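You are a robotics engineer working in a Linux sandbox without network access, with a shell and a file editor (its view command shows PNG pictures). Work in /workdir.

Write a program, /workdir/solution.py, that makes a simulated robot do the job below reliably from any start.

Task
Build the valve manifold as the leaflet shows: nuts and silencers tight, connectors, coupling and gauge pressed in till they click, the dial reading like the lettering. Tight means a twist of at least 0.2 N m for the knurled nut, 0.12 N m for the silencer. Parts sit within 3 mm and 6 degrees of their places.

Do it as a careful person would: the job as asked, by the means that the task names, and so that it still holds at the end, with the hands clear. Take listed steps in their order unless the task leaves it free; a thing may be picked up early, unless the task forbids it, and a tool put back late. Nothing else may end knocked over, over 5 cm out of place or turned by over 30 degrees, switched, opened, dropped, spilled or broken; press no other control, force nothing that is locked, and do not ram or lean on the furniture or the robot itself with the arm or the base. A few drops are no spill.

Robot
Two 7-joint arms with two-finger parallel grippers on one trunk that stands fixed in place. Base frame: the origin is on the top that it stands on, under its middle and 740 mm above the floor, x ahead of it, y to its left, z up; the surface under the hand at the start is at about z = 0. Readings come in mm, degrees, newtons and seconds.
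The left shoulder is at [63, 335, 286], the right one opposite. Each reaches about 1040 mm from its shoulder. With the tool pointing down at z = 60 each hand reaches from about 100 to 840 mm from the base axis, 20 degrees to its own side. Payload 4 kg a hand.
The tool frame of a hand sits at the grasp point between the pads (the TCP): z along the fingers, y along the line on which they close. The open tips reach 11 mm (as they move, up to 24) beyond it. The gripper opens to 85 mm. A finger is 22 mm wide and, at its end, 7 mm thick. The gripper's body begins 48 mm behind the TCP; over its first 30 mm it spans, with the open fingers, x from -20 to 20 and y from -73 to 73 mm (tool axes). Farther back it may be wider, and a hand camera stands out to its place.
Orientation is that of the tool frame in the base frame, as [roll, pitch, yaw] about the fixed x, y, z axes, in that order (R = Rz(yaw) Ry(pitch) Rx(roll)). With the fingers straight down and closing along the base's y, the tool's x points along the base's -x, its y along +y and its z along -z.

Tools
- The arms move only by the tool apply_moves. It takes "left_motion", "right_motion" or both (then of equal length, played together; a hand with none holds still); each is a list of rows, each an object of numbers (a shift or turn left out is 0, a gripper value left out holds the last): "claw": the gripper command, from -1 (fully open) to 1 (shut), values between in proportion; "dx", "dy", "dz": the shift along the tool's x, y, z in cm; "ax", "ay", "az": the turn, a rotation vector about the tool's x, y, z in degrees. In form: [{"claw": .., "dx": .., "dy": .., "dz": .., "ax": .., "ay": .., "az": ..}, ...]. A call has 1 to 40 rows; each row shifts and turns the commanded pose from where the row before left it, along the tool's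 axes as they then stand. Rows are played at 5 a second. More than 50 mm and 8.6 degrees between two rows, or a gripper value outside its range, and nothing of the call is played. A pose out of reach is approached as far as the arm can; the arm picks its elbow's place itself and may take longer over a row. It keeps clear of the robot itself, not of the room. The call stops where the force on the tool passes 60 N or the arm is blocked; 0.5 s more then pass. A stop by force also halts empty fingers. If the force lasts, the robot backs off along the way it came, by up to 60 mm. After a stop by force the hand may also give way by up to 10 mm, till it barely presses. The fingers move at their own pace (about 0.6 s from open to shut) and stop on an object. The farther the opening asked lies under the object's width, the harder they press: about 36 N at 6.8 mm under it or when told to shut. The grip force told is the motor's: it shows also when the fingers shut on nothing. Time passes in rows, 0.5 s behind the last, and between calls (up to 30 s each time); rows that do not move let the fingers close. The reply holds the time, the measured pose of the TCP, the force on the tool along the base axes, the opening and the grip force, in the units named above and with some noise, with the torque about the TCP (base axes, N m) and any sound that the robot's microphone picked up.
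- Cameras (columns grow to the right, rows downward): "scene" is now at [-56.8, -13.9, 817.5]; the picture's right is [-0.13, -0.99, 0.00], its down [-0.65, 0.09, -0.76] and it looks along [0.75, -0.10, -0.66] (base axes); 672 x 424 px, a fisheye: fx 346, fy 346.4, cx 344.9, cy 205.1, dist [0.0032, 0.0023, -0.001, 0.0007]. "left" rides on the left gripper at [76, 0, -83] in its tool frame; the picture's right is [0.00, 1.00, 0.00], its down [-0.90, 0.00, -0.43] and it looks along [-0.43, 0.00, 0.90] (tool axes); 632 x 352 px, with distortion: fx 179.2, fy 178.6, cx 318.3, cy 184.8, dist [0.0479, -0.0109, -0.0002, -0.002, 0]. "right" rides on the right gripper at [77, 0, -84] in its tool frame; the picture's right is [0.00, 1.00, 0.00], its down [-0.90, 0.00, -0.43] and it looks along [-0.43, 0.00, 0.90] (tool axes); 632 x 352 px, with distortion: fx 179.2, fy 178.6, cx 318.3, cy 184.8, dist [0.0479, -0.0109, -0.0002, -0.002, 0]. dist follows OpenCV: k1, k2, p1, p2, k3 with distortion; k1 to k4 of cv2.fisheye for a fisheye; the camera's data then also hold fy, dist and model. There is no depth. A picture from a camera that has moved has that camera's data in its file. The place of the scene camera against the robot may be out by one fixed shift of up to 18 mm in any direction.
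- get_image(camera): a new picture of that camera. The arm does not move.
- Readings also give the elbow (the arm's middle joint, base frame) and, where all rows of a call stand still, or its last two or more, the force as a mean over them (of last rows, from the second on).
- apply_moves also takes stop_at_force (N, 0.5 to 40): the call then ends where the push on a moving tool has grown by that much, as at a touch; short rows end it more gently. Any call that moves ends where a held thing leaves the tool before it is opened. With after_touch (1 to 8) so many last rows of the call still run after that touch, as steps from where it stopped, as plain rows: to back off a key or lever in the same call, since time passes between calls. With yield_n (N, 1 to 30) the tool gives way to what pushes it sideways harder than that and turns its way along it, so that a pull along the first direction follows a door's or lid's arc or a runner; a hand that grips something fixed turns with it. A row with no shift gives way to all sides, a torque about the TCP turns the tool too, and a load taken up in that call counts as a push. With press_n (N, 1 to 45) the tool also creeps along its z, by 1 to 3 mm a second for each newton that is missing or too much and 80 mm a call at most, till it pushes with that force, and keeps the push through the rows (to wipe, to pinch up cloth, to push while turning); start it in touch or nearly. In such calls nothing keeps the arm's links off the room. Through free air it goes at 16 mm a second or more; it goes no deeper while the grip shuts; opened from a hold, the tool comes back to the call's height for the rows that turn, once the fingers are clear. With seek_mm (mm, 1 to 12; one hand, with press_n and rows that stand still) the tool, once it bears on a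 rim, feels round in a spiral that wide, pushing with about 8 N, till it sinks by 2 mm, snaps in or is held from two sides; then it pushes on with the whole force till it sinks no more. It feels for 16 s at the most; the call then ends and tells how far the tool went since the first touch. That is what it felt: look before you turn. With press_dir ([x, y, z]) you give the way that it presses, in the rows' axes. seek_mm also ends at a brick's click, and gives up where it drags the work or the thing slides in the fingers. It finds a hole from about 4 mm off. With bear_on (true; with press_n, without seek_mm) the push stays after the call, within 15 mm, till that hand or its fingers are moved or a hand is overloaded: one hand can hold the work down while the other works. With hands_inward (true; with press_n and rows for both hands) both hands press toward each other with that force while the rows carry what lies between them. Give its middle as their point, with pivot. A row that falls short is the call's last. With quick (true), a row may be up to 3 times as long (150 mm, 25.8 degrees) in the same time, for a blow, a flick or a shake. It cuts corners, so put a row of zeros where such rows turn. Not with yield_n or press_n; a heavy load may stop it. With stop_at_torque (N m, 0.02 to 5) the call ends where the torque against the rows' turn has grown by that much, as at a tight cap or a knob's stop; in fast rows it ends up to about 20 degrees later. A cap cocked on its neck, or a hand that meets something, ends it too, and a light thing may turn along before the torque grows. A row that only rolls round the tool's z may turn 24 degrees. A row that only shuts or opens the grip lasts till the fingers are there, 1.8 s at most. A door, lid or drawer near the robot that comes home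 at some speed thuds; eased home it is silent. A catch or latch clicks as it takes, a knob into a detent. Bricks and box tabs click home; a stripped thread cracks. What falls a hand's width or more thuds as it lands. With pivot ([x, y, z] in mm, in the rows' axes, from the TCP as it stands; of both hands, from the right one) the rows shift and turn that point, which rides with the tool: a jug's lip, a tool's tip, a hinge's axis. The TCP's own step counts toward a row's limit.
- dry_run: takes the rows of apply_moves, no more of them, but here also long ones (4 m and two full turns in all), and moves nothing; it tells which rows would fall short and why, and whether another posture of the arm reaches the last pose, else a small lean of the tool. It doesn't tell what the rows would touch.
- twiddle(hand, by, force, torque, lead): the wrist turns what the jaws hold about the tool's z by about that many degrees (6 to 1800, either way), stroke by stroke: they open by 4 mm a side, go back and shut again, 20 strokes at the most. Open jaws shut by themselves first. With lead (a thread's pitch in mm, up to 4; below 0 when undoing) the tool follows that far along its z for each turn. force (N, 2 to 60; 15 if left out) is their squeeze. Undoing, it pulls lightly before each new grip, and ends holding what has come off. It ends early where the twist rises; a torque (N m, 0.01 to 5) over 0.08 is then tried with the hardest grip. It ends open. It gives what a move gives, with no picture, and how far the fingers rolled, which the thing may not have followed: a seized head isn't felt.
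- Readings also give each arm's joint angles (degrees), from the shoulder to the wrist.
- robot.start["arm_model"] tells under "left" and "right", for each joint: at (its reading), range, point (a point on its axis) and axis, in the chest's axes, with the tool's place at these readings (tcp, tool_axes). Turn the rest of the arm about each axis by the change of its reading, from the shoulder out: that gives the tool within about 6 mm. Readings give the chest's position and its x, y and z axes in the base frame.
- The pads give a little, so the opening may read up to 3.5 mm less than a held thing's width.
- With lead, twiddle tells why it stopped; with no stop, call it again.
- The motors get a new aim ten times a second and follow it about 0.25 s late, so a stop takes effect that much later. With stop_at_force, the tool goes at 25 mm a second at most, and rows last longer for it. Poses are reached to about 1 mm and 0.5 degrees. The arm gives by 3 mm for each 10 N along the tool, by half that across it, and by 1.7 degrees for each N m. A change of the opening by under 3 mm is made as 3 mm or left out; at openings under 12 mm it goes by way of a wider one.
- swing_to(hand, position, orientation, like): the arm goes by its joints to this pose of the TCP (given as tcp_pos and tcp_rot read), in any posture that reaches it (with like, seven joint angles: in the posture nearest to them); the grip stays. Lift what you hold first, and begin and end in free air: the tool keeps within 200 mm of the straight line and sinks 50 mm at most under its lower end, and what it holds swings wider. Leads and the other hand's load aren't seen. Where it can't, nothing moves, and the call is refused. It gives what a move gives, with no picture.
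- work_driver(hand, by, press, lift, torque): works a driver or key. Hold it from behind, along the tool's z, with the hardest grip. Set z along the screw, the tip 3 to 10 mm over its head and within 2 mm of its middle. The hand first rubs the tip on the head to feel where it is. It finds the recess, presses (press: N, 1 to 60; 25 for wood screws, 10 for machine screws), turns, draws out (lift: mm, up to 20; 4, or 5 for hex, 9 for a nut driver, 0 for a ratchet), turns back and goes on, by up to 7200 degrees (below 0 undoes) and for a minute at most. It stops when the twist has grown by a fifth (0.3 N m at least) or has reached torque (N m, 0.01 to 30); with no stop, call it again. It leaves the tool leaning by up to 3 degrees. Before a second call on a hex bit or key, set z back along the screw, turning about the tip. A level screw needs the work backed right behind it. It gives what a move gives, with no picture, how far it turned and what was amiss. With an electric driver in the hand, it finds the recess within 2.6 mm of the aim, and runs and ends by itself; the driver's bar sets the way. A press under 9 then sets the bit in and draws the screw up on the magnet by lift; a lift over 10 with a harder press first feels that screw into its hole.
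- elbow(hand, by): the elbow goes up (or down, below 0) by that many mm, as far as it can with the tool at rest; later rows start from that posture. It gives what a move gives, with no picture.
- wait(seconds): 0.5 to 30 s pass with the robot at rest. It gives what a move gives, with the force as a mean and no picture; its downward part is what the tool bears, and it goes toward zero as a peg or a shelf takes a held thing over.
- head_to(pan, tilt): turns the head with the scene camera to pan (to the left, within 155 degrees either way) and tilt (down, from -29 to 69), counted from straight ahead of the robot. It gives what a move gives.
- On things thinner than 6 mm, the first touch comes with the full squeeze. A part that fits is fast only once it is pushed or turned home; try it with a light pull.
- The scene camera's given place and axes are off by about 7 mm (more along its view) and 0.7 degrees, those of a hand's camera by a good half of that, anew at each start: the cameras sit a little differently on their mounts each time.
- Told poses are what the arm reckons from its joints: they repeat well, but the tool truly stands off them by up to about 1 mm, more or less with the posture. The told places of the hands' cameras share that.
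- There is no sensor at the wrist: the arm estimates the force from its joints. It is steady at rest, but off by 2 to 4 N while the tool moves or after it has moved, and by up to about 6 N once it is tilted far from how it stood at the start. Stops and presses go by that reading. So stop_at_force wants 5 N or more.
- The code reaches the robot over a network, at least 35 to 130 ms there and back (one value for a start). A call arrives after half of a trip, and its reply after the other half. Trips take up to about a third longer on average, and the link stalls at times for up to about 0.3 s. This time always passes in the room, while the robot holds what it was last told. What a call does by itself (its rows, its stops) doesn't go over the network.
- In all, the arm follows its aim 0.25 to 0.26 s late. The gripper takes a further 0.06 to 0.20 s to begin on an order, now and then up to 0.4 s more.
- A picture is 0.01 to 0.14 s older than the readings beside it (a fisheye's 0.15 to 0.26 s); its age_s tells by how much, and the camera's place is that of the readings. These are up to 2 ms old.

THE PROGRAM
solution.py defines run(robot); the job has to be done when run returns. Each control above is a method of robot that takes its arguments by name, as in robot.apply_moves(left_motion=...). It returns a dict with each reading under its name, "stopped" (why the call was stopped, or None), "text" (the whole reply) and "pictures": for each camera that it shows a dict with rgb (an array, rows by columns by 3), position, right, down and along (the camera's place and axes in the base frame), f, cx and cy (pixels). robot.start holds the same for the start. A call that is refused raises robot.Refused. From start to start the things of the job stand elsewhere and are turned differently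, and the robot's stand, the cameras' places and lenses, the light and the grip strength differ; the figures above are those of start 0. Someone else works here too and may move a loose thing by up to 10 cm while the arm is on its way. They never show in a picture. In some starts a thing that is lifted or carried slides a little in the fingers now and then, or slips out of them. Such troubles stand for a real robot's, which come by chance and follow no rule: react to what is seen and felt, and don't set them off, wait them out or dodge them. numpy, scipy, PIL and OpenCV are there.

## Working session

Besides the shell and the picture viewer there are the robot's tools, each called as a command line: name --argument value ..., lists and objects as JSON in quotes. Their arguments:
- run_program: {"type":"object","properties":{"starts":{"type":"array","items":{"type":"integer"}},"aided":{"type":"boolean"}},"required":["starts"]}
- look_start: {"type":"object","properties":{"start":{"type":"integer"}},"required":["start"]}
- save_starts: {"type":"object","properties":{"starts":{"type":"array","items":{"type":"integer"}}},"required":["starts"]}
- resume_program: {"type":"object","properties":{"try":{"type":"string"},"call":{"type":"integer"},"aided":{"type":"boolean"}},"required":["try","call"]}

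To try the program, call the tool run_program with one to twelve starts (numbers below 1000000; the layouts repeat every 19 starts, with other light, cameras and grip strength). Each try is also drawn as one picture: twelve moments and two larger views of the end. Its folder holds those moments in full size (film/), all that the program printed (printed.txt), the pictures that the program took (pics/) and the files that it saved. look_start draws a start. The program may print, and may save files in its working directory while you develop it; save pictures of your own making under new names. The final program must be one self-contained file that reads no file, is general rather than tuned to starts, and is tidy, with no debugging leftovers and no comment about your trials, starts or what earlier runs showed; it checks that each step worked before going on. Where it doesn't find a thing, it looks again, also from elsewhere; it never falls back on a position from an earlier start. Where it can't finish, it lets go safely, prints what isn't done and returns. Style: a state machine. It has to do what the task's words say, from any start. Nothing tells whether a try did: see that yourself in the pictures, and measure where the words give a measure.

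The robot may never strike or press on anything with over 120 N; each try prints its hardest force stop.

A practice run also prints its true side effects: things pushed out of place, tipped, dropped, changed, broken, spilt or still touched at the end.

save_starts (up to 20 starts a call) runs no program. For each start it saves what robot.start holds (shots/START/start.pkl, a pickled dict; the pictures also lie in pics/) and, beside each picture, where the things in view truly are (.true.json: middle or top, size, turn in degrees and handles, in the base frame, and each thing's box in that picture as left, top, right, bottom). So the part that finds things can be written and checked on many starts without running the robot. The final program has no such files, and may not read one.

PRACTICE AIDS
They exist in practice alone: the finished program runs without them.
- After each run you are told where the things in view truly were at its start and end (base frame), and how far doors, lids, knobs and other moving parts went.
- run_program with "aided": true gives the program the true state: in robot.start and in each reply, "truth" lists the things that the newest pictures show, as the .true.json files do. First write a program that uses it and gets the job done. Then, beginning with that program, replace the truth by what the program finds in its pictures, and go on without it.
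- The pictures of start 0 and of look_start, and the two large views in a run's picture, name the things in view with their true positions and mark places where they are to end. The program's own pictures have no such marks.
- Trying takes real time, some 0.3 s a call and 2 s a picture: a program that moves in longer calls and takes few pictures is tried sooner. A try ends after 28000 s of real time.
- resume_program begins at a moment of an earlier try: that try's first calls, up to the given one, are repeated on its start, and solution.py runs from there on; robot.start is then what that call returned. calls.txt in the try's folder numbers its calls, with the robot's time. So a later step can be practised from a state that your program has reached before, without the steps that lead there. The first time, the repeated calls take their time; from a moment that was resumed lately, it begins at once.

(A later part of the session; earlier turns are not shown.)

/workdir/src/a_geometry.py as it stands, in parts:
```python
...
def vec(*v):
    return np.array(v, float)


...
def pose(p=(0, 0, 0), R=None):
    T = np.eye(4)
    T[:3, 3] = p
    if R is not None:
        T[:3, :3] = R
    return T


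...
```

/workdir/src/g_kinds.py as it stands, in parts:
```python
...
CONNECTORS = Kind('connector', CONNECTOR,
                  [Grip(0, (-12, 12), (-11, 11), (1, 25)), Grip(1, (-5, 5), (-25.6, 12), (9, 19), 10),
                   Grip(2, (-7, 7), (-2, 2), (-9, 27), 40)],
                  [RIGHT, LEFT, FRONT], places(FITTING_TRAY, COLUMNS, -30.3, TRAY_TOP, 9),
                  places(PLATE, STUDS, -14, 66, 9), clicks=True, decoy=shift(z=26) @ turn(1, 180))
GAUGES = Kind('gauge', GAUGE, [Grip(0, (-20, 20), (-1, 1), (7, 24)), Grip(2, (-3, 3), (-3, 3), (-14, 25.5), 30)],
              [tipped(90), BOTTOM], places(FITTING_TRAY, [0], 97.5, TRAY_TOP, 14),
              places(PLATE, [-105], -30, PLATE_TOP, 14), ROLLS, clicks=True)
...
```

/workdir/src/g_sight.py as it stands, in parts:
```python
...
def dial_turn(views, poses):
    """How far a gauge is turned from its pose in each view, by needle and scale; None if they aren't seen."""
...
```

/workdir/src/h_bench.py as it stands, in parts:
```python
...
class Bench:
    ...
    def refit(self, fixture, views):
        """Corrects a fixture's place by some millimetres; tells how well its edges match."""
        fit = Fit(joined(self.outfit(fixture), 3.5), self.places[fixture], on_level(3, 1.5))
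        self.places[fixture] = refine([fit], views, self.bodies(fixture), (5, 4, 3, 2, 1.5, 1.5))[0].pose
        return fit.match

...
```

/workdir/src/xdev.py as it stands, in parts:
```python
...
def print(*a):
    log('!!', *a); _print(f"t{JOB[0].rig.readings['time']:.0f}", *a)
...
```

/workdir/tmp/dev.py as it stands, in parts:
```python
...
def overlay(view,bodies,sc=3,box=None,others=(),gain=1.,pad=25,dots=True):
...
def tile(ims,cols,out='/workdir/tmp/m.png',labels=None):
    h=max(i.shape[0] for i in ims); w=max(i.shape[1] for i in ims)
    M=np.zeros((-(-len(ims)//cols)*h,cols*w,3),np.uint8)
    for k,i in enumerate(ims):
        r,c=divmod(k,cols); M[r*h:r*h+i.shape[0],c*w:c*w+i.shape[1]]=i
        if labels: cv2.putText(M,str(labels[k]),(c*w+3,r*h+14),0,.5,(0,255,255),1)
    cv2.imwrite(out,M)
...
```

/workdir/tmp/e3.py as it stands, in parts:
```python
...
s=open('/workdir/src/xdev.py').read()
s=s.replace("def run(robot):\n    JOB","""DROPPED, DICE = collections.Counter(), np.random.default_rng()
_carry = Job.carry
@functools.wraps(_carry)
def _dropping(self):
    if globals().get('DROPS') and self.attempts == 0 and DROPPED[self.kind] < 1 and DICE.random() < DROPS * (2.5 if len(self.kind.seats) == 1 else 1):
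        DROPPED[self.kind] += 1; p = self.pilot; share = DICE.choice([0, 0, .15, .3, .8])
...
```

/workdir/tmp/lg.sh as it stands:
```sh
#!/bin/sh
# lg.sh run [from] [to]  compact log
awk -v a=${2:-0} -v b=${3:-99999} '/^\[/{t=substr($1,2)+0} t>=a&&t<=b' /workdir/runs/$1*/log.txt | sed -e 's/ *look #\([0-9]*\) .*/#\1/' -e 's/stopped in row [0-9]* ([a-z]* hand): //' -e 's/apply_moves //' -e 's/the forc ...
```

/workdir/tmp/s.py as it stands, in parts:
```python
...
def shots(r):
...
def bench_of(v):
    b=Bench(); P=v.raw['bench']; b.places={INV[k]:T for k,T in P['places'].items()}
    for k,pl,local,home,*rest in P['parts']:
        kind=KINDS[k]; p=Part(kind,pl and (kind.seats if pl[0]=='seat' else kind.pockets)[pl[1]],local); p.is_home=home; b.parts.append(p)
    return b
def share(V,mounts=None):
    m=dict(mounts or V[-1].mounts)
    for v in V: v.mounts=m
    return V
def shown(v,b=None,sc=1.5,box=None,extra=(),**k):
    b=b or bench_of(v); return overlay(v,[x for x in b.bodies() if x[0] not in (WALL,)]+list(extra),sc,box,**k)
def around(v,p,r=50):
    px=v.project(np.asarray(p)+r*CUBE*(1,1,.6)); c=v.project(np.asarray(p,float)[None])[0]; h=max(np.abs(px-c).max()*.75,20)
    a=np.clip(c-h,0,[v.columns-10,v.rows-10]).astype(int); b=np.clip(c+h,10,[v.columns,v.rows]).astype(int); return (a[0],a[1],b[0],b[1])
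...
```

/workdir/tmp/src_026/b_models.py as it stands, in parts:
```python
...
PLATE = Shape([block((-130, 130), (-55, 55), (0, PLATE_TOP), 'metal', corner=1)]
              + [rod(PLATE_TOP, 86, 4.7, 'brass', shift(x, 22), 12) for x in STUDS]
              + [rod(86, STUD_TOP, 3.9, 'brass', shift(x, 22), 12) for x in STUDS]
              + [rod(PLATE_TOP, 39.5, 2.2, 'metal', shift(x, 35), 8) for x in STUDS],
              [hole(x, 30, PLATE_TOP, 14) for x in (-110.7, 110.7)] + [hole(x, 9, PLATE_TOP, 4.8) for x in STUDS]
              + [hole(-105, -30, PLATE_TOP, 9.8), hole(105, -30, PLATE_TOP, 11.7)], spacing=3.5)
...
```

```bash
cd /workdir && cat > tmp/w3.py <<'EOF'
exec(open('/workdir/tmp/s.py').read())
S=shots('031_start111'); ims=[];lab=[]
for i in (111,112,113,127):
    v=S[i]; ims.append(overlay(v,[],352,None,dots=False,gain=1.2)); lab.append(str(i))
tile(ims,2,labels=lab)
EOF
python tmp/w3.py; grep -A12 '^\[1577s c[0-9]*\] search' runs/031_start111/log.txt | cut -c1-150; cat src/f_search.py
```

```text
[1577s c737] search connector left
    look #111 left
    look #112 left
    refit plate m0.82 d[0.  0.1 0. ]
    refit tings m0.89 d[0.1 0.  0.1]
    identify connector c1.6 m0.55 M1.88 p[  55.2 -109.7   25.6] yaw85.2 tilt90.0
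    identify connector c1.6 m0.55 M1.72 p[  55.2 -109.7   25.6] yaw85.2 tilt90.0
    identify connector c2.5 m0.67 M1.70 p[ 442.6 -311.1   44.6] yaw-74.7 tilt90.5
    add connector p[ 442.6 -311.1   44.6] yaw-74.7 tilt90.5 loose
[1589s c744] choose connector left
[1589s c744] examine connector left
    look #113 left
    look #114 left


# ---------------------------------------------------------------------------
# Finding shapes by their colours
# ---------------------------------------------------------------------------

# Means and spreads of warmth, greenness and brightness (logarithms), counted from those of the table's wood.
PALETTE = {'wood': [((0, 0, -.1), (.07, .025, .33))],
           'tray': [((-.41, 0, -.35), (.08, .022, .35))],
           'metal': [((-.39, -.045, .1), (.09, .025, .4))],
           'white': [((-.37, -.04, .2), (.09, .025, .4)), ((0, -.02, -.45), (.15, .025, .3))],
           'grey': [((-.4, -.04, -.3), (.08, .03, .5))],
           'black': [((-.39, -.045, -1.45), (.12, .045, .48))],
           'blue': [((-1.15, -.1, -.5), (.18, .08, .45)), ((-1.22, .22, -.75), (.12, .16, .55))],
           'red': [((.66, -.29, -.3), (.2, .07, .45))],
           'brass': [((.38, .12, -.5), (.22, .055, .5)), ((-.12, .02, .28), (.17, .04, .2))],
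           'bronze': [((.47, .1, -.6), (.17, .045, .42))],
           'paper': [((-.32, -.03, .15), (.08, .025, .3))]}
ANYTHING = -1.
MOTLEY = ('paper', 'robot', 'hand', 'wall')


def shades(view):
    """Warmth, greenness and brightness of every pixel against the table in the same picture."""
    if 'shades' not in view.cache:
        L = np.log(cv2.GaussianBlur(view.rgb.astype(np.float32), (0, 0), .6) + 6)
        F = np.stack([L[..., 0] - L[..., 2], L[..., 1] - (L[..., 0] + L[..., 2]) / 2, L.mean(2)], -1)
        y, x = np.mgrid[:view.rows:6, :view.columns:6].reshape(2, -1)
        ground, some = view.on_level(np.c_[x, y], 0), F[y, x]
        likely = (ground[:, 0] > 0) & (np.hypot(*ground[:, :2].T) < 850) & (some[:, 1] > -.08) & (some[:, 2] > 3.8)
        some = some[likely] if likely.sum() > 100 else some
        F -= np.median(some[np.abs(some[:, 0] - np.percentile(some[:, 0], 85, method='lower')) < .1], axis=0)
        F[..., 0] = np.clip(F[..., 0], -1.25, .9)
        view.cache['shades'] = F
    return view.cache['shades']


def likelihood(features, colour):
    return np.max([-np.log(spread.prod() * 40) - 3.5 * np.log1p((((features - mean) / spread) ** 2).sum(-1) / 4)
                   for mean, spread in np.array(PALETTE[colour], np.float32)], axis=0)


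def ball_entry(origin, rays, centres, radii):
    along = rays @ (centres - origin).T
    inside = radii ** 2 - ((centres - origin) ** 2).sum(1) + along ** 2
    return np.where((inside > 0) & (along > 0), along - np.sqrt(np.abs(inside)), np.inf).min(1)


class Backdrop:
    """What a part of a picture would show of the known bodies alone, and how the picture differs from that."""

    def __init__(self, view, bodies, around=None, table='wood', telling=()):
        self.view, self.telling, self.maps = view, telling, {}
        low, high = vec(0, 0), vec(view.columns, view.rows)
        if around is not None:
            pixels = view.project(around)
            low, high = np.clip(pixels.min(0) - 4, 0, high - 8), np.clip(pixels.max(0) + 4, 8, high)
        self.corner = low.astype(int)
        (x0, y0), (x1, y1) = self.corner, np.maximum(high, low + 8).astype(int)
        self.features = shades(view)[y0:y1, x0:x1]
        y, x = np.mgrid[y0:y1:2, x0:x1:2]
        rays = view.rays(np.c_[x.ravel(), y.ravel()] + .5)
        depth = np.where(rays[:, 2] < -.05, -view.eye[2] / np.minimum(rays[:, 2], -.05), 5000.)
        colours = np.full(len(rays), table, 'U8')
        for shape, T in list(bodies) + view.hands() + [(TRUNK, np.eye(4))]:
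            t, index = shape.entry(carry(inverse(T), view.eye), rays @ T[:3, :3])
            nearer = (t > 0) & (t < depth)
            depth[nearer], colours[nearer] = t[nearer], np.array([s.colour for s in shape.solids])[index[nearer]]
        t = ball_entry(view.eye, rays, view.limbs[:, :3], view.limbs[:, 3])
        colours[t < depth], depth = 'robot', np.minimum(t, depth)

        def enlarged(values):
            return cv2.resize(values.reshape(x.shape).astype(np.float32), None, fx=2, fy=2,
                              interpolation=cv2.INTER_NEAREST)[:y1 - y0, :x1 - x0]
        self.depth = cv2.erode(enlarged(depth), np.ones((3, 3)))
        self.expected = np.full(self.depth.shape, ANYTHING - 2, np.float32)
        for colour in np.unique(colours):
            there = cv2.dilate(enlarged(colours == colour), np.ones((3, 3))) > 0
            fit = likelihood(self.features, colour) if colour in PALETTE else ANYTHING
            self.expected = np.where(there, np.maximum(self.expected, fit), self.expected)
        self.telling_nothing = cv2.dilate(enlarged(np.isin(colours, MOTLEY)), np.ones((5, 5))) > 0
        self.maps['known'] = np.clip(self.expected - ANYTHING, -2, 0).astype(np.float32)

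    def evidence(self, colour, points):
        """How much better the picture fits this colour at the points than it fits the known bodies."""
        if colour not in self.maps:
            fit = likelihood(self.features, colour) if colour in PALETTE else self.expected
            self.maps[colour] = np.clip(fit - self.expected, -3, 3).astype(np.float32)
            self.maps[colour] *= 3 if colour in self.telling else 1
            self.maps[colour][self.telling_nothing] = np.minimum(self.maps[colour][self.telling_nothing], 0)
        local = carry(inverse(self.view.pose), points)
        pixels = self.view.lens(local)
        shown = self.view.within(pixels, 1) & (local[..., 2] > 10)
        shown &= np.linalg.norm(local, axis=-1) < sample(self.depth, pixels - self.corner) + 6
        return np.where(shown, sample(self.maps[colour], pixels - self.corner), np.float32(0))


def facing_skin(view, shape, T):
    """The shape's skin points that face the camera, with their sizes in pixels and their colours."""
    points, normals, areas, colours = shape.skin
    to_eye = carry(inverse(T), view.eye) - points
    distance = np.linalg.norm(to_eye, axis=1)
    sizes = areas * (to_eye * normals).sum(1) * view.focal[0] ** 2 / distance ** 3
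    index = np.flatnonzero(sizes > 0)
    index = index[~hidden(view.eye, carry(T, points[index] + .7 * normals[index]), [(shape, T)])]
    return carry(T, points[index]), sizes[index], colours[index]


def support(backdrops, shape, T):
    """Evidence for the shape at this pose, summed over its pixels, and the number of these."""
    total = count = 0.
    for backdrop in backdrops:
        points, sizes, colours = facing_skin(backdrop.view, shape, T)
        for colour in np.unique(colours):
            evidence = backdrop.evidence(colour, points[colours == colour])
            total += evidence @ sizes[colours == colour]
            count += (evidence != 0) @ sizes[colours == colour]
    return total, count


def climb(merit, T, centre, steps):
    """Shifts and turns a pose about a point of its shape for as long as its merit grows."""
    best = merit(T)
    for mm, degrees in steps:
        moves = [shift(*centre) @ nudged(HERE, sign * move) @ shift(*-centre)
                 for move in np.diag([mm] * 3 + [degrees] * 3) for sign in (1, -1)]
        for _ in range(3):
            before = best
            for move in moves:
                value = merit(T @ move)
                if value > best:
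                    best, T = value, T @ move
            if best == before:
                break
    return T


def scan(backdrops, shape, poses, half, step):
    """Slides each pose over a level grid of this half width; gives the evidence and the shifts of the grid."""
    n = np.maximum(np.round(np.ones(2) * half / step), 1).astype(int)
    centre = poses[0][:3, 3] * (1, 1, 0)
    margin = math.ceil(max(np.abs(carry(T, shape.corners) - centre)[:, :2].max() for T in poses) / step) + 1
    grid = step * np.stack(np.meshgrid(*(np.arange(-k - margin, k + margin + 1) for k in n), [0], indexing='ij'), -1)
    totals = np.zeros((len(poses), *(2 * n + 1)), np.float32)
    for backdrop in backdrops:
        layers = {}
        for total, T in zip(totals, poses):
            points, sizes, colours = facing_skin(backdrop.view, shape, T)
            cells = np.round((points - centre) / step).astype(int) + (margin, margin, 0)
            for (i, j, level), size, colour in zip(cells.tolist(), sizes.tolist(), colours.tolist()):
                if (colour, level) not in layers:
                    layers[colour, level] = backdrop.evidence(colour, centre + grid[:, :, 0] + (0, 0, level * step))
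                total += size * layers[colour, level][i:i + total.shape[0], j:j + total.shape[1]]
    return totals.reshape(len(poses), -1), grid[margin:-margin, margin:-margin].reshape(-1, 3)


def best_poses(backdrops, shape, poses, half, step):
    """Each of the poses at its likeliest place within the half width, the likeliest first."""
    totals, shifts = scan(backdrops, shape, poses, half, step)
    return [moved(poses[i], shifts[totals[i].argmax()]) for i in np.argsort(-totals.max(1))]


@functools.lru_cache(maxsize=None)
def surround(shape):
    """A ring of ground about a shape; where a part lies by itself, that shows nothing strange."""
    return Shape([block((-5, 5), (-5, 5), (-1, 0), 'known', frame=turn(2, a) @ shift(shape.radius + 10))
                  for a in range(0, 360, 20)], spacing=8)


def best_places(backdrops, shape, poses, half, step, count):
    """The likeliest poses at a number of places that lie apart."""
    totals, shifts = scan(backdrops, shape, poses, half, step)
    ring = shift(*carry(poses[0], shape.middle)[:2], carry(poses[0], shape.corners)[:, 2].min())
    evidence, found = totals.max(0) + scan(backdrops, surround(shape), [ring], half, step)[0][0], []
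    while len(found) < count and evidence.max() > 0:
        k = evidence.argmax()
        found.append(moved(poses[totals[:, k].argmax()], shifts[k]))
        evidence[np.linalg.norm(shifts - shifts[k], axis=1) < 30] = 0
    return found
```

View /workdir/tmp/m.png

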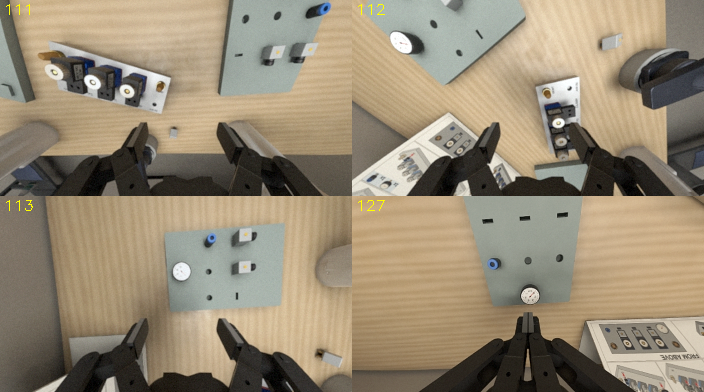

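```bash
cd /workdir && sed -n '1,/choose/p' runs/031_start111/log.txt | cut -c1-150 | grep -v look; grep -h "missing" runs/02[4-9]*/log.txt runs/03*/log.txt | sort | uniq -c; grep -H "missing \['" runs/02[4-9]*/log.txt runs/03*/log.txt
```

```text
[0s c0] survey  left
    seek aflet m0.67 d[0. 0. 0.]
    seek parts m0.73 d[0. 0. 0.]
    seek plate m0.70 d[0. 0. 0.]
    seek tings m0.78 d[0. 0. 0.]
[34s c13] inspect  left
    seek plate m0.97 d[  3.4 -24.1  -1.3]
    calibrate n4 [ 1.9 -1.3 -0.1  0.   0.1  0.4]
    refit tings m0.20 d[-1.8  0.2 -0.3]
    seek tings m0.87 d[ -4.6 -25.1  -0.4]
    refit tings m0.88 d[-0. -0. -0.]
    seek tings m0.82 d[-0.  -0.4  0. ]
    seek aflet m0.85 d[ -4.2 -25.2  -1. ]
    seek parts m0.91 d[  6.5 -12.9  -0.8]
    adjust [ 1.8 -1.8 -0.1 -0.1  0.1  0.2]
    add silencer p[ 366.7 -319.    23. ] yaw-86.2 tilt0.2 placed
    add connector p[ 299.  -262.5   22.4] yaw-87.3 tilt0.1 placed
    add connector p[ 303.  -323.2   22.2] yaw-86.1 tilt0.6 placed
    add connector p[ 307.2 -383.9   21.7] yaw-86.1 tilt0.2 placed
    add gauge p[ 430.8 -314.7   22.2] yaw-86.2 tilt0.4 placed
    add coupling p[ 371.  -379.6   22.8] yaw-86.3 tilt0.1 placed
    identify silencer c2.2 m0.88 M2.65 p[ 485.2 -252.3   13.3] yaw-36.0 tilt102.0
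    add silencer p[ 485.2 -252.3   13.3] yaw-36.0 tilt102.0 loose
   leaflet p[515.8  50.    0. ] yaw-87.4 tilt0.0
   tray of valve parts p[327.9 332.3  -0.1] yaw-107.4 tilt0.0
   manifold plate p[234.3  34.8   0. ] yaw-106.6 tilt0.0
   tray of fittings p[ 333.2 -321.5    0. ] yaw-86.2 tilt0.0
   wall p[741.8  48.4   0. ] yaw-90.4 tilt0.0
   silencer pocket p[ 366.7 -319.    23. ] yaw-86.2 tilt0.2
   connector pocket p[ 299.  -262.5   22.4] yaw-87.3 tilt0.1
   connector pocket p[ 303.  -323.2   22.2] yaw-86.1 tilt0.6
   connector pocket p[ 307.2 -383.9   21.7] yaw-86.1 tilt0.2
   gauge pocket p[ 430.8 -314.7   22.2] yaw-86.2 tilt0.4
   coupling pocket p[ 371.  -379.6   22.8] yaw-86.3 tilt0.1
   silencer loose p[ 485.2 -252.3   13.3] yaw-36.0 tilt102.0
   missing []
[100s c42] choose  right
     40    missing []
```

```bash
cd /workdir && cat src/b_models.py | sed -n 5,60p; cat > tmp/w4.py <<'EOF'
exec(open('/workdir/tmp/s.py').read())
S=shots('031_start111'); ims=[];lab=[]
for i in (111,112,113,114,127,128):
    v=S[i]; b=bench_of(v)
    box=around(v,vec(435,-312,40),45)
    ims.append(overlay(v,[],250,box,dots=False,gain=1.2)); lab.append(str(i))
    ims.append(shown(v,b,250,box)); lab.append(str(i))
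    print(i,[(p.kind.name,b.pose(p)[:3,3].round()) for p in b.parts if p.kind in (GAUGES,CONNECTORS)])
tile(ims,6,labels=lab)
EOF
python tmp/w4.py
```

```text
# ---------------------------------------------------------------------------

PLATE_TOP, TRAY_TOP, STUD_TOP, DIAL = 28., 22., 96.5, 25.5
STUDS = (-58., 0., 58.)
COLUMNS = (-60.8, 0., 60.8)
FORWARD = turn(0, 90)
FLIPPED = turn(0, 180)


def hole(x, y, z, diameter, colour='black'):
    return disc(shift(x, y, z), diameter, colour)


def rod(low, high, radius, colour, frame=None, sides=20):
    return turned([(low, radius), (high, radius)], colour, frame, sides)


PLATE = Shape([block((-130, 130), (-55, 55), (0, PLATE_TOP), 'metal', corner=1)]
              + [rod(PLATE_TOP, 86, 4.7, 'brass', shift(x, 22), 12) for x in STUDS]
              + [rod(86, STUD_TOP, 3.9, 'brass', shift(x, 22), 12) for x in STUDS]
              + [rod(PLATE_TOP, 39.5, 2.2, 'metal', shift(x, 35), 8) for x in STUDS],
              [hole(x, 30, PLATE_TOP, 14) for x in (-110.7, 110.7)] + [hole(x, 9, PLATE_TOP, 4.8) for x in STUDS]
              + [hole(-105, -30, PLATE_TOP, 9.8), hole(105, -30, PLATE_TOP, 11.7)], spacing=3.5)
VALVE_TRAY = Shape([block((-90, 90), (-130, 130), (0, TRAY_TOP), 'tray', corner=1)], spacing=6)
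FITTING_TRAY = Shape(VALVE_TRAY.solids,
                     [hole(x, 33.5, TRAY_TOP, d) for x, d in zip(COLUMNS, (12.8, 12.8, 11.2))]
                     + [hole(0, 97.5, TRAY_TOP, 9)] + [slot(shift(x, -30.3, TRAY_TOP), 17, 4.8) for x in COLUMNS],
                     spacing=6)

SEAL = Shape([block((-16, 16), (-21, 21), (0, 4), 'red', corner=3)],
             [disc(side @ shift(0, y, 2), d, 'none') for side in (shift(z=2), shift(z=2) @ FLIPPED)
              for y, d in ((0, 11.2), (-13, 6), (13, 6))], spacing=2)
BODY = Shape([block((-16, 16), (-21, 21), (0, 22), 'blue', corner=1),
              rod(22, 28.5, 2, 'metal', shift(0, 13), 8), rod(21, 31, 5, 'brass', shift(z=11.3) @ FORWARD, 12)],
             [hole(0, 0, 22, 12.4), disc(FLIPPED, 12)], spacing=2)
COIL = Shape([block((-15, 15), (-18, 20), (0, 31.6), 'black', corner=3),
              block((-15, 15), (-50, -18), (0, 12), 'black', corner=1)],
             [hole(0, 0, 31.6, 10.6), hole(-6, -36, 12, 5), hole(6, -36, 12, 5)], spacing=2)
NUT = Shape([rod(0, 13, 12.8, 'metal')], [hole(0, 0, 13, 9.7), disc(FLIPPED, 9.6)], spacing=2)
CONNECTOR = Shape([block((-12, 12), (-12, 12), (0, 26), 'grey', corner=1.5, bevel=.8),
                   rod(12, 16, 5.5, 'black', shift(z=14) @ FORWARD, 12),
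                   rod(16, 25.6, 7.4, 'black', shift(z=14) @ FORWARD, 12),
                   rod(26, 27, 3, 'brass', sides=12)]
                  + [rod(-9, 0, 2, 'brass', shift(x), 8) for x in (-6, 6)], spacing=2)
SILENCER = Shape([rod(0, 10.7, 11.3, 'brass'), turned([(10.7, 9.8), (35.6, 5.5)], 'bronze'), rod(-8, 0, 5, 'brass')],
                 spacing=2)
COUPLING = Shape([rod(0, 20, 9, 'black'), rod(20, 24, 8.4, 'blue'), rod(-13, 0, 4.6, 'metal', sides=12)],
                 [hole(0, 0, 24, 8)], spacing=2)
GAUGE = Shape([turned([(6.5, 19.3), (24, 20), (DIAL, 19.3)], 'black', sides=28), rod(0, 6.5, 7, 'brass', sides=12),
               rod(-14, 0, 4, 'brass', sides=12)], [hole(0, 0, DIAL, 36, 'white')], spacing=2)

LEANING = shift(z=4) @ turn(0, 60)
LEAFLET = Shape([block((-210, 210), (0, 300), (-3, 0), 'paper', frame=LEANING),
                 block((-210, 210), (5, 190), (0, 3), 'paper')], spacing=20)
WORK = (PLATE, VALVE_TRAY, FITTING_TRAY)
WALL = Shape([block((-1500, 1500), (0, 200), (0, 1500), 'wall')], spacing=500)
111 [('connector', array([ 304., -324.,   22.])), ('connector', array([ 308., -385.,   22.])), ('gauge', array([ 432., -315.,   22.]))]
112 [('connector', array([ 304., -324.,   22.])), ('connector', array([ 308., -385.,   22.])), ('gauge', array([ 432., -315.,   22.]))]
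113 [('connector', array([ 304., -324.,   22.])), ('connector', array([ 308., -385.,   22.])), ('gauge', array([ 432., -315.,   22.])), ('connector', array([ 443., -311.,   45.]))]
114 [('connector', array([ 304., -324.,   22.])), ('connector', array([ 308., -385.,   22.])), ('gauge', array([ 432., -315.,   22.])), ('connector', array([ 443., -311.,   45.]))]
127 [('gauge', array([ 431., -315.,   22.])), ('connector', array([ 437., -307.,   44.])), ('connector', array([204., -17.,  66.])), ('connector', array([220.,  39.,  66.]))]
128 [('gauge', array([ 431., -315.,   22.])), ('connector', array([ 437., -307.,   44.])), ('connector', array([204., -17.,  66.])), ('connector', array([220.,  39.,  66.]))]
```

```bash
cd /workdir && W=330 tmp/lg.sh 031_start114 2280 2450; sed -n '/^def disc/,/^def joined/p' src/a_geometry.py
```

```text
[2284s grasp| feel short-0.8 miss[0.3 -0.2] | grip 39.5
[2294s carry|#170| hold [-0.1 -0.1 0 0.4 -0.4 0 ] | needle -1.0
[2298s insert|#171| hold [1.5 -0.2 0.4 -0.1 0.6 0 ] | needle 0.0| refit plate m0.70 d[0. 0.1 0 ]| seek plate m0.29 d[-4.5 -4.3 -4.9]| refit plate m0.33 d[0.2 0.1 -0.1]| c1089 z58.8 w39.2 stop:force | feel short4.7 miss[-0.3 -0.2] h2.6
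[2306s press| c1090 {'press_n': 30.0} z57.2 w39.2 heard:snap | pressed h1.0 off[-0.1 -0.1]
[2308s release| add gauge p[212.5 -228.1 28.2] yaw4.1 tilt0.1 placed|#172
[2313s verify| refit plate m0.67 d[0.2 -0.2 -0.1]| seek plate m0.43 d[-1.2 -3.4 -3.4]| refit plate m0.54 d[-0.1 0.8 0.7]| standing gauge c1.8 m0.90 [0. 0 -0.1 0.4 0 -0.1]| needle -4.0| -> HOME
[2313s examine|#173|#174| identify coupling c1.5 m0.92 M2.51 p[241.6 -549.7 9.1] yaw-68.4 tilt90.0| add coupling p[241.6 -549.7 9.1] yaw-68.4 tilt90.0 loose
[2328s choose| PLAN right c48 w19 pocket | lean45v sl0 op14 at[242. -550. 9.] | lean45^ sl0 op14 at[358. -460. 22.] cpu1
[2328s approach|#175| part c1.1 m0.96 [0.1 0 -1. 0 0. 0 ]|#176| part c0.8 m0.94 [0. 0 -0.1 0 0.2 0 ]
[2339s grasp| feel short0.2 miss[0 -0.4] | grip 18.9
[2349s carry|#177| hold [-0.9 0.2 -0.2 -0.1 0.7 0 ] 
[2358s insert|#178| hold [-0.3 -0.1 -0.1 -0.2 0.6 0 ] | feel short1.1 miss[-0.6 0.1] h-1.2
[2364s release| add coupling p[358.3 -459.9 21.9] yaw164.9 tilt0.0 placed|#179
[2369s verify| standing coupling c0.8 m0.93 [0.1 -0.2 -0.8 0.1 0.1 0. ]| -> standing
[2369s choose| PLAN right c12 w19 seat | lean0^ sl0 op14 at[358. -459. 21.] | lean0v sl0 op14 at[422. -214. 28.] cpu3
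[2369s approach|#180| part c1.3 m0.93 [-0.3 -0.6 0 0. 0 0 ]|#181| part c1.4 m0.94 [0 -0.1 0. 0. 0 -0.1]
[2380s grasp| feel short0.1 miss[0.1 -0.3] | grip 19.2
[2390s carry|#182| hold [0.3 0. 0.1 -0.1 0.7 0. ] 
[2395s insert|#183| hold [0.2 -0.6 0.1 0. 0.2 0 ] | c1152 z62.3 w18.9 stop:force | feel short8.3 miss[-0.8 -0.2] h7.0
[2402s press| c1153 {'press_n': 28.0, 'seek_mm': 4} z54.9 w18.9 stop:it sank and bears again, or is held fro heard:snap | pressed h-0.4 off[-1.9 -2.1]
[2411s release| add coupling p[421.7 -212.8 27.9] yaw-115.9 tilt0.1 placed|#184
[2416s verify| refit plate m0.64 d[-0.6 0.7 -0.9]| seek plate m0.66 d[-0.1 -0.1 -0.1]| refit plate m0.64 d[0. 0.2 0 ]| standing coupling c2.1 m0.86 [0.7 0.2 -0.3 0.1 0.8 0.1]| -> HOME
[2416s check_all|#185|#186|#187| refit plate m0.83 d[0.5 -1.2 0.6]| standing silencer c2.3 m0.88 [-0.1 0.6 0.6 -0.1 -0.1 0.1]| standing silencer c2.2 m0.86 [-0.2 0.2 0. -0.1 -0.1 0.1]| standing knurled nut c1.3 m0.93 [0.4 0.1 0.3 -0.1 0.3 -0.1]| standing knurled nut c1.5 m0.86 [0 0 -0.1 0. 0.3 0 ]| standing knurled nut c1.3 m0.8
[2440s finish|END 2448.7
def disc(frame, diameter, colour='black'):
    a = np.arange(16) * np.pi / 8
    return Mark(frame, .51 * diameter * np.c_[np.cos(a), np.sin(a)], colour)


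def slot(frame, length, width):
    return Mark(frame, vec((1, 1), (-1, 1), (-1, -1), (1, -1)) * (length / 2, width / 2), 'black')


class Shape:
    """Solids and marks, with samples of their edges and surfaces."""

    def __init__(self, solids, marks=(), spacing=2.5):
        self.solids, self.marks = list(solids), list(marks)
        self.corners = np.concatenate([s.corners for s in self.solids])
        self.low, self.high = self.corners.min(0), self.corners.max(0)
        self.middle = (self.low + self.high) / 2
        self.radius = np.linalg.norm(self.corners - self.middle, axis=1).max()
        samples = []
        for index, piece in enumerate(self.solids + self.marks):
            a, b, first, second = piece.edges()
            length = np.linalg.norm(b - a, axis=1)
            count = np.maximum(np.round(length / spacing), 1).astype(int)
            k = np.repeat(np.arange(len(a)), count)
            t = np.concatenate([(np.arange(c) + .5) / c for c in count])[:, None]
            weight = np.minimum(length / count / spacing, 1.)[k]
            samples.append(np.c_[a[k] + t * (b - a)[k], unit(b - a)[k], first[k], second[k], weight,
                                 np.full(len(k), index)])
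        samples = np.concatenate(samples)
        samples = samples[samples[:, 12] > .2]
        self.points, self.tangents, self.first, self.second = np.split(samples[:, :12], 4, axis=1)
        self.weights, self.piece = samples[:, 12], samples[:, 13].astype(int)
        self.is_mark = self.piece >= len(self.solids)
        self.is_crease = (self.first * self.second).sum(1) < .5
        self.spacing = spacing

    def skin(self):
        """Points of the outer surface with their normals, areas and colours."""
        samples = [solid.surface(1.4 * self.spacing) for solid in self.solids]
        colours = np.concatenate([[s.colour] * len(points) for s, points in zip(self.solids, samples)]).astype('U8')
        samples = np.concatenate(samples)
        outside = self.distance(samples[:, :3] + .6 * samples[:, 3:6]) > 0
        samples, colours = samples[outside], colours[outside]
        for mark in self.marks:
            colours[mark.covers(samples[:, :3])] = mark.colour
        return samples[:, :3], samples[:, 3:6], samples[:, 6], colours

    def distance(self, points):
        return np.min([s.distance(points) for s in self.solids], axis=0)

    def entry(self, origin, rays):
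        """Nearest entry of each ray and the index of the solid that it meets."""
        t = np.full((len(self.solids), len(rays)), np.inf)
        directions = unit(rays)
        for i, solid in enumerate(self.solids):
            to_middle = solid.middle - origin
            near = np.flatnonzero(to_middle @ to_middle - (directions @ to_middle) ** 2 < solid.radius ** 2)
            if len(near):
                t[i, near] = solid.entry(origin, rays[near])
        return t.min(0), t.argmin(0)


def joined(bodies, spacing):
```

```bash
cd /workdir && sed -n '/^class Mark/,/^def disc/p' src/a_geometry.py; sed -n '/^def joined/,$p' src/a_geometry.py; cat > tmp/w5.py <<'EOF'
exec(open('/workdir/tmp/s.py').read())
for run in sorted(glob.glob('/workdir/runs/03[01]*')):
    name=os.path.basename(run); S=shots(name); I=[i for i in range(len(S)) if S[i].tag=='check_all']
    if not I: continue
    V=share([S[i] for i in I]); b=bench_of(S[I[0]]); b.refit(PLATE,V); T=b.pose(GAUGES.seats[0])
    print(name,[dial_turn([v],[T]) for v in V],dial_turn(V,[T]*len(V)))
EOF
python tmp/w5.py
```

```text
class Mark:
    """A hole or a spot: a disc or a rectangle in the x-y plane of a frame."""

    def __init__(self, frame, outline, colour):
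        self.frame, self.outline, self.colour = frame, np.array(outline, float), colour

    def edges(self):
        ring = carry(self.frame, np.c_[self.outline, np.zeros(len(self.outline))])
        normal = np.tile(self.frame[:3, 2], (len(ring), 1))
        return [ring, np.roll(ring, -1, 0), normal, normal]

    def covers(self, points):
        local = np.abs(carry(inverse(self.frame), points))
        return ((local < np.r_[self.outline.max(0), .5]).all(1)
                & (np.hypot(*local[:, :2].T) < np.hypot(*self.outline[0])))


def disc(frame, diameter, colour='black'):
def joined(bodies, spacing):
    """One shape made of several (shape, pose) bodies."""
    return Shape([Solid(s.rings, s.colour, T) for shape, T in bodies for s in shape.solids],
                 [Mark(T @ m.frame, m.outline, m.colour) for shape, T in bodies for m in shape.marks], spacing)
030_start102 [0.0, -3.0, None] -1.0
030_start103 [1.0, None, None] 1.0
030_start104 [0.0, 0.0, 1.0] 0.0
030_start120 [None, 0.0, 0.0] 0.0
031_start105 [None, 0.0, None] -1.0
031_start106 [-26.0, 0.0, 0.0] 0.0
031_start107 [0.0, 0.0, None] 0.0
031_start108 [None, 0.0, -1.0] 0.0
031_start109 [1.0, 1.0, None] 1.0
031_start110 [0.0, None, -1.0] -1.0
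031_start112 [None, -1.0, 0.0] 0.0
031_start113 [1.0, 0.0, None] 0.0
031_start114 [None, -2.0, -1.0] -2.0
031_start117 [-1.0, None, 1.0] 0.0
031_start119 [0.0, -1.0, None] 0.0
```

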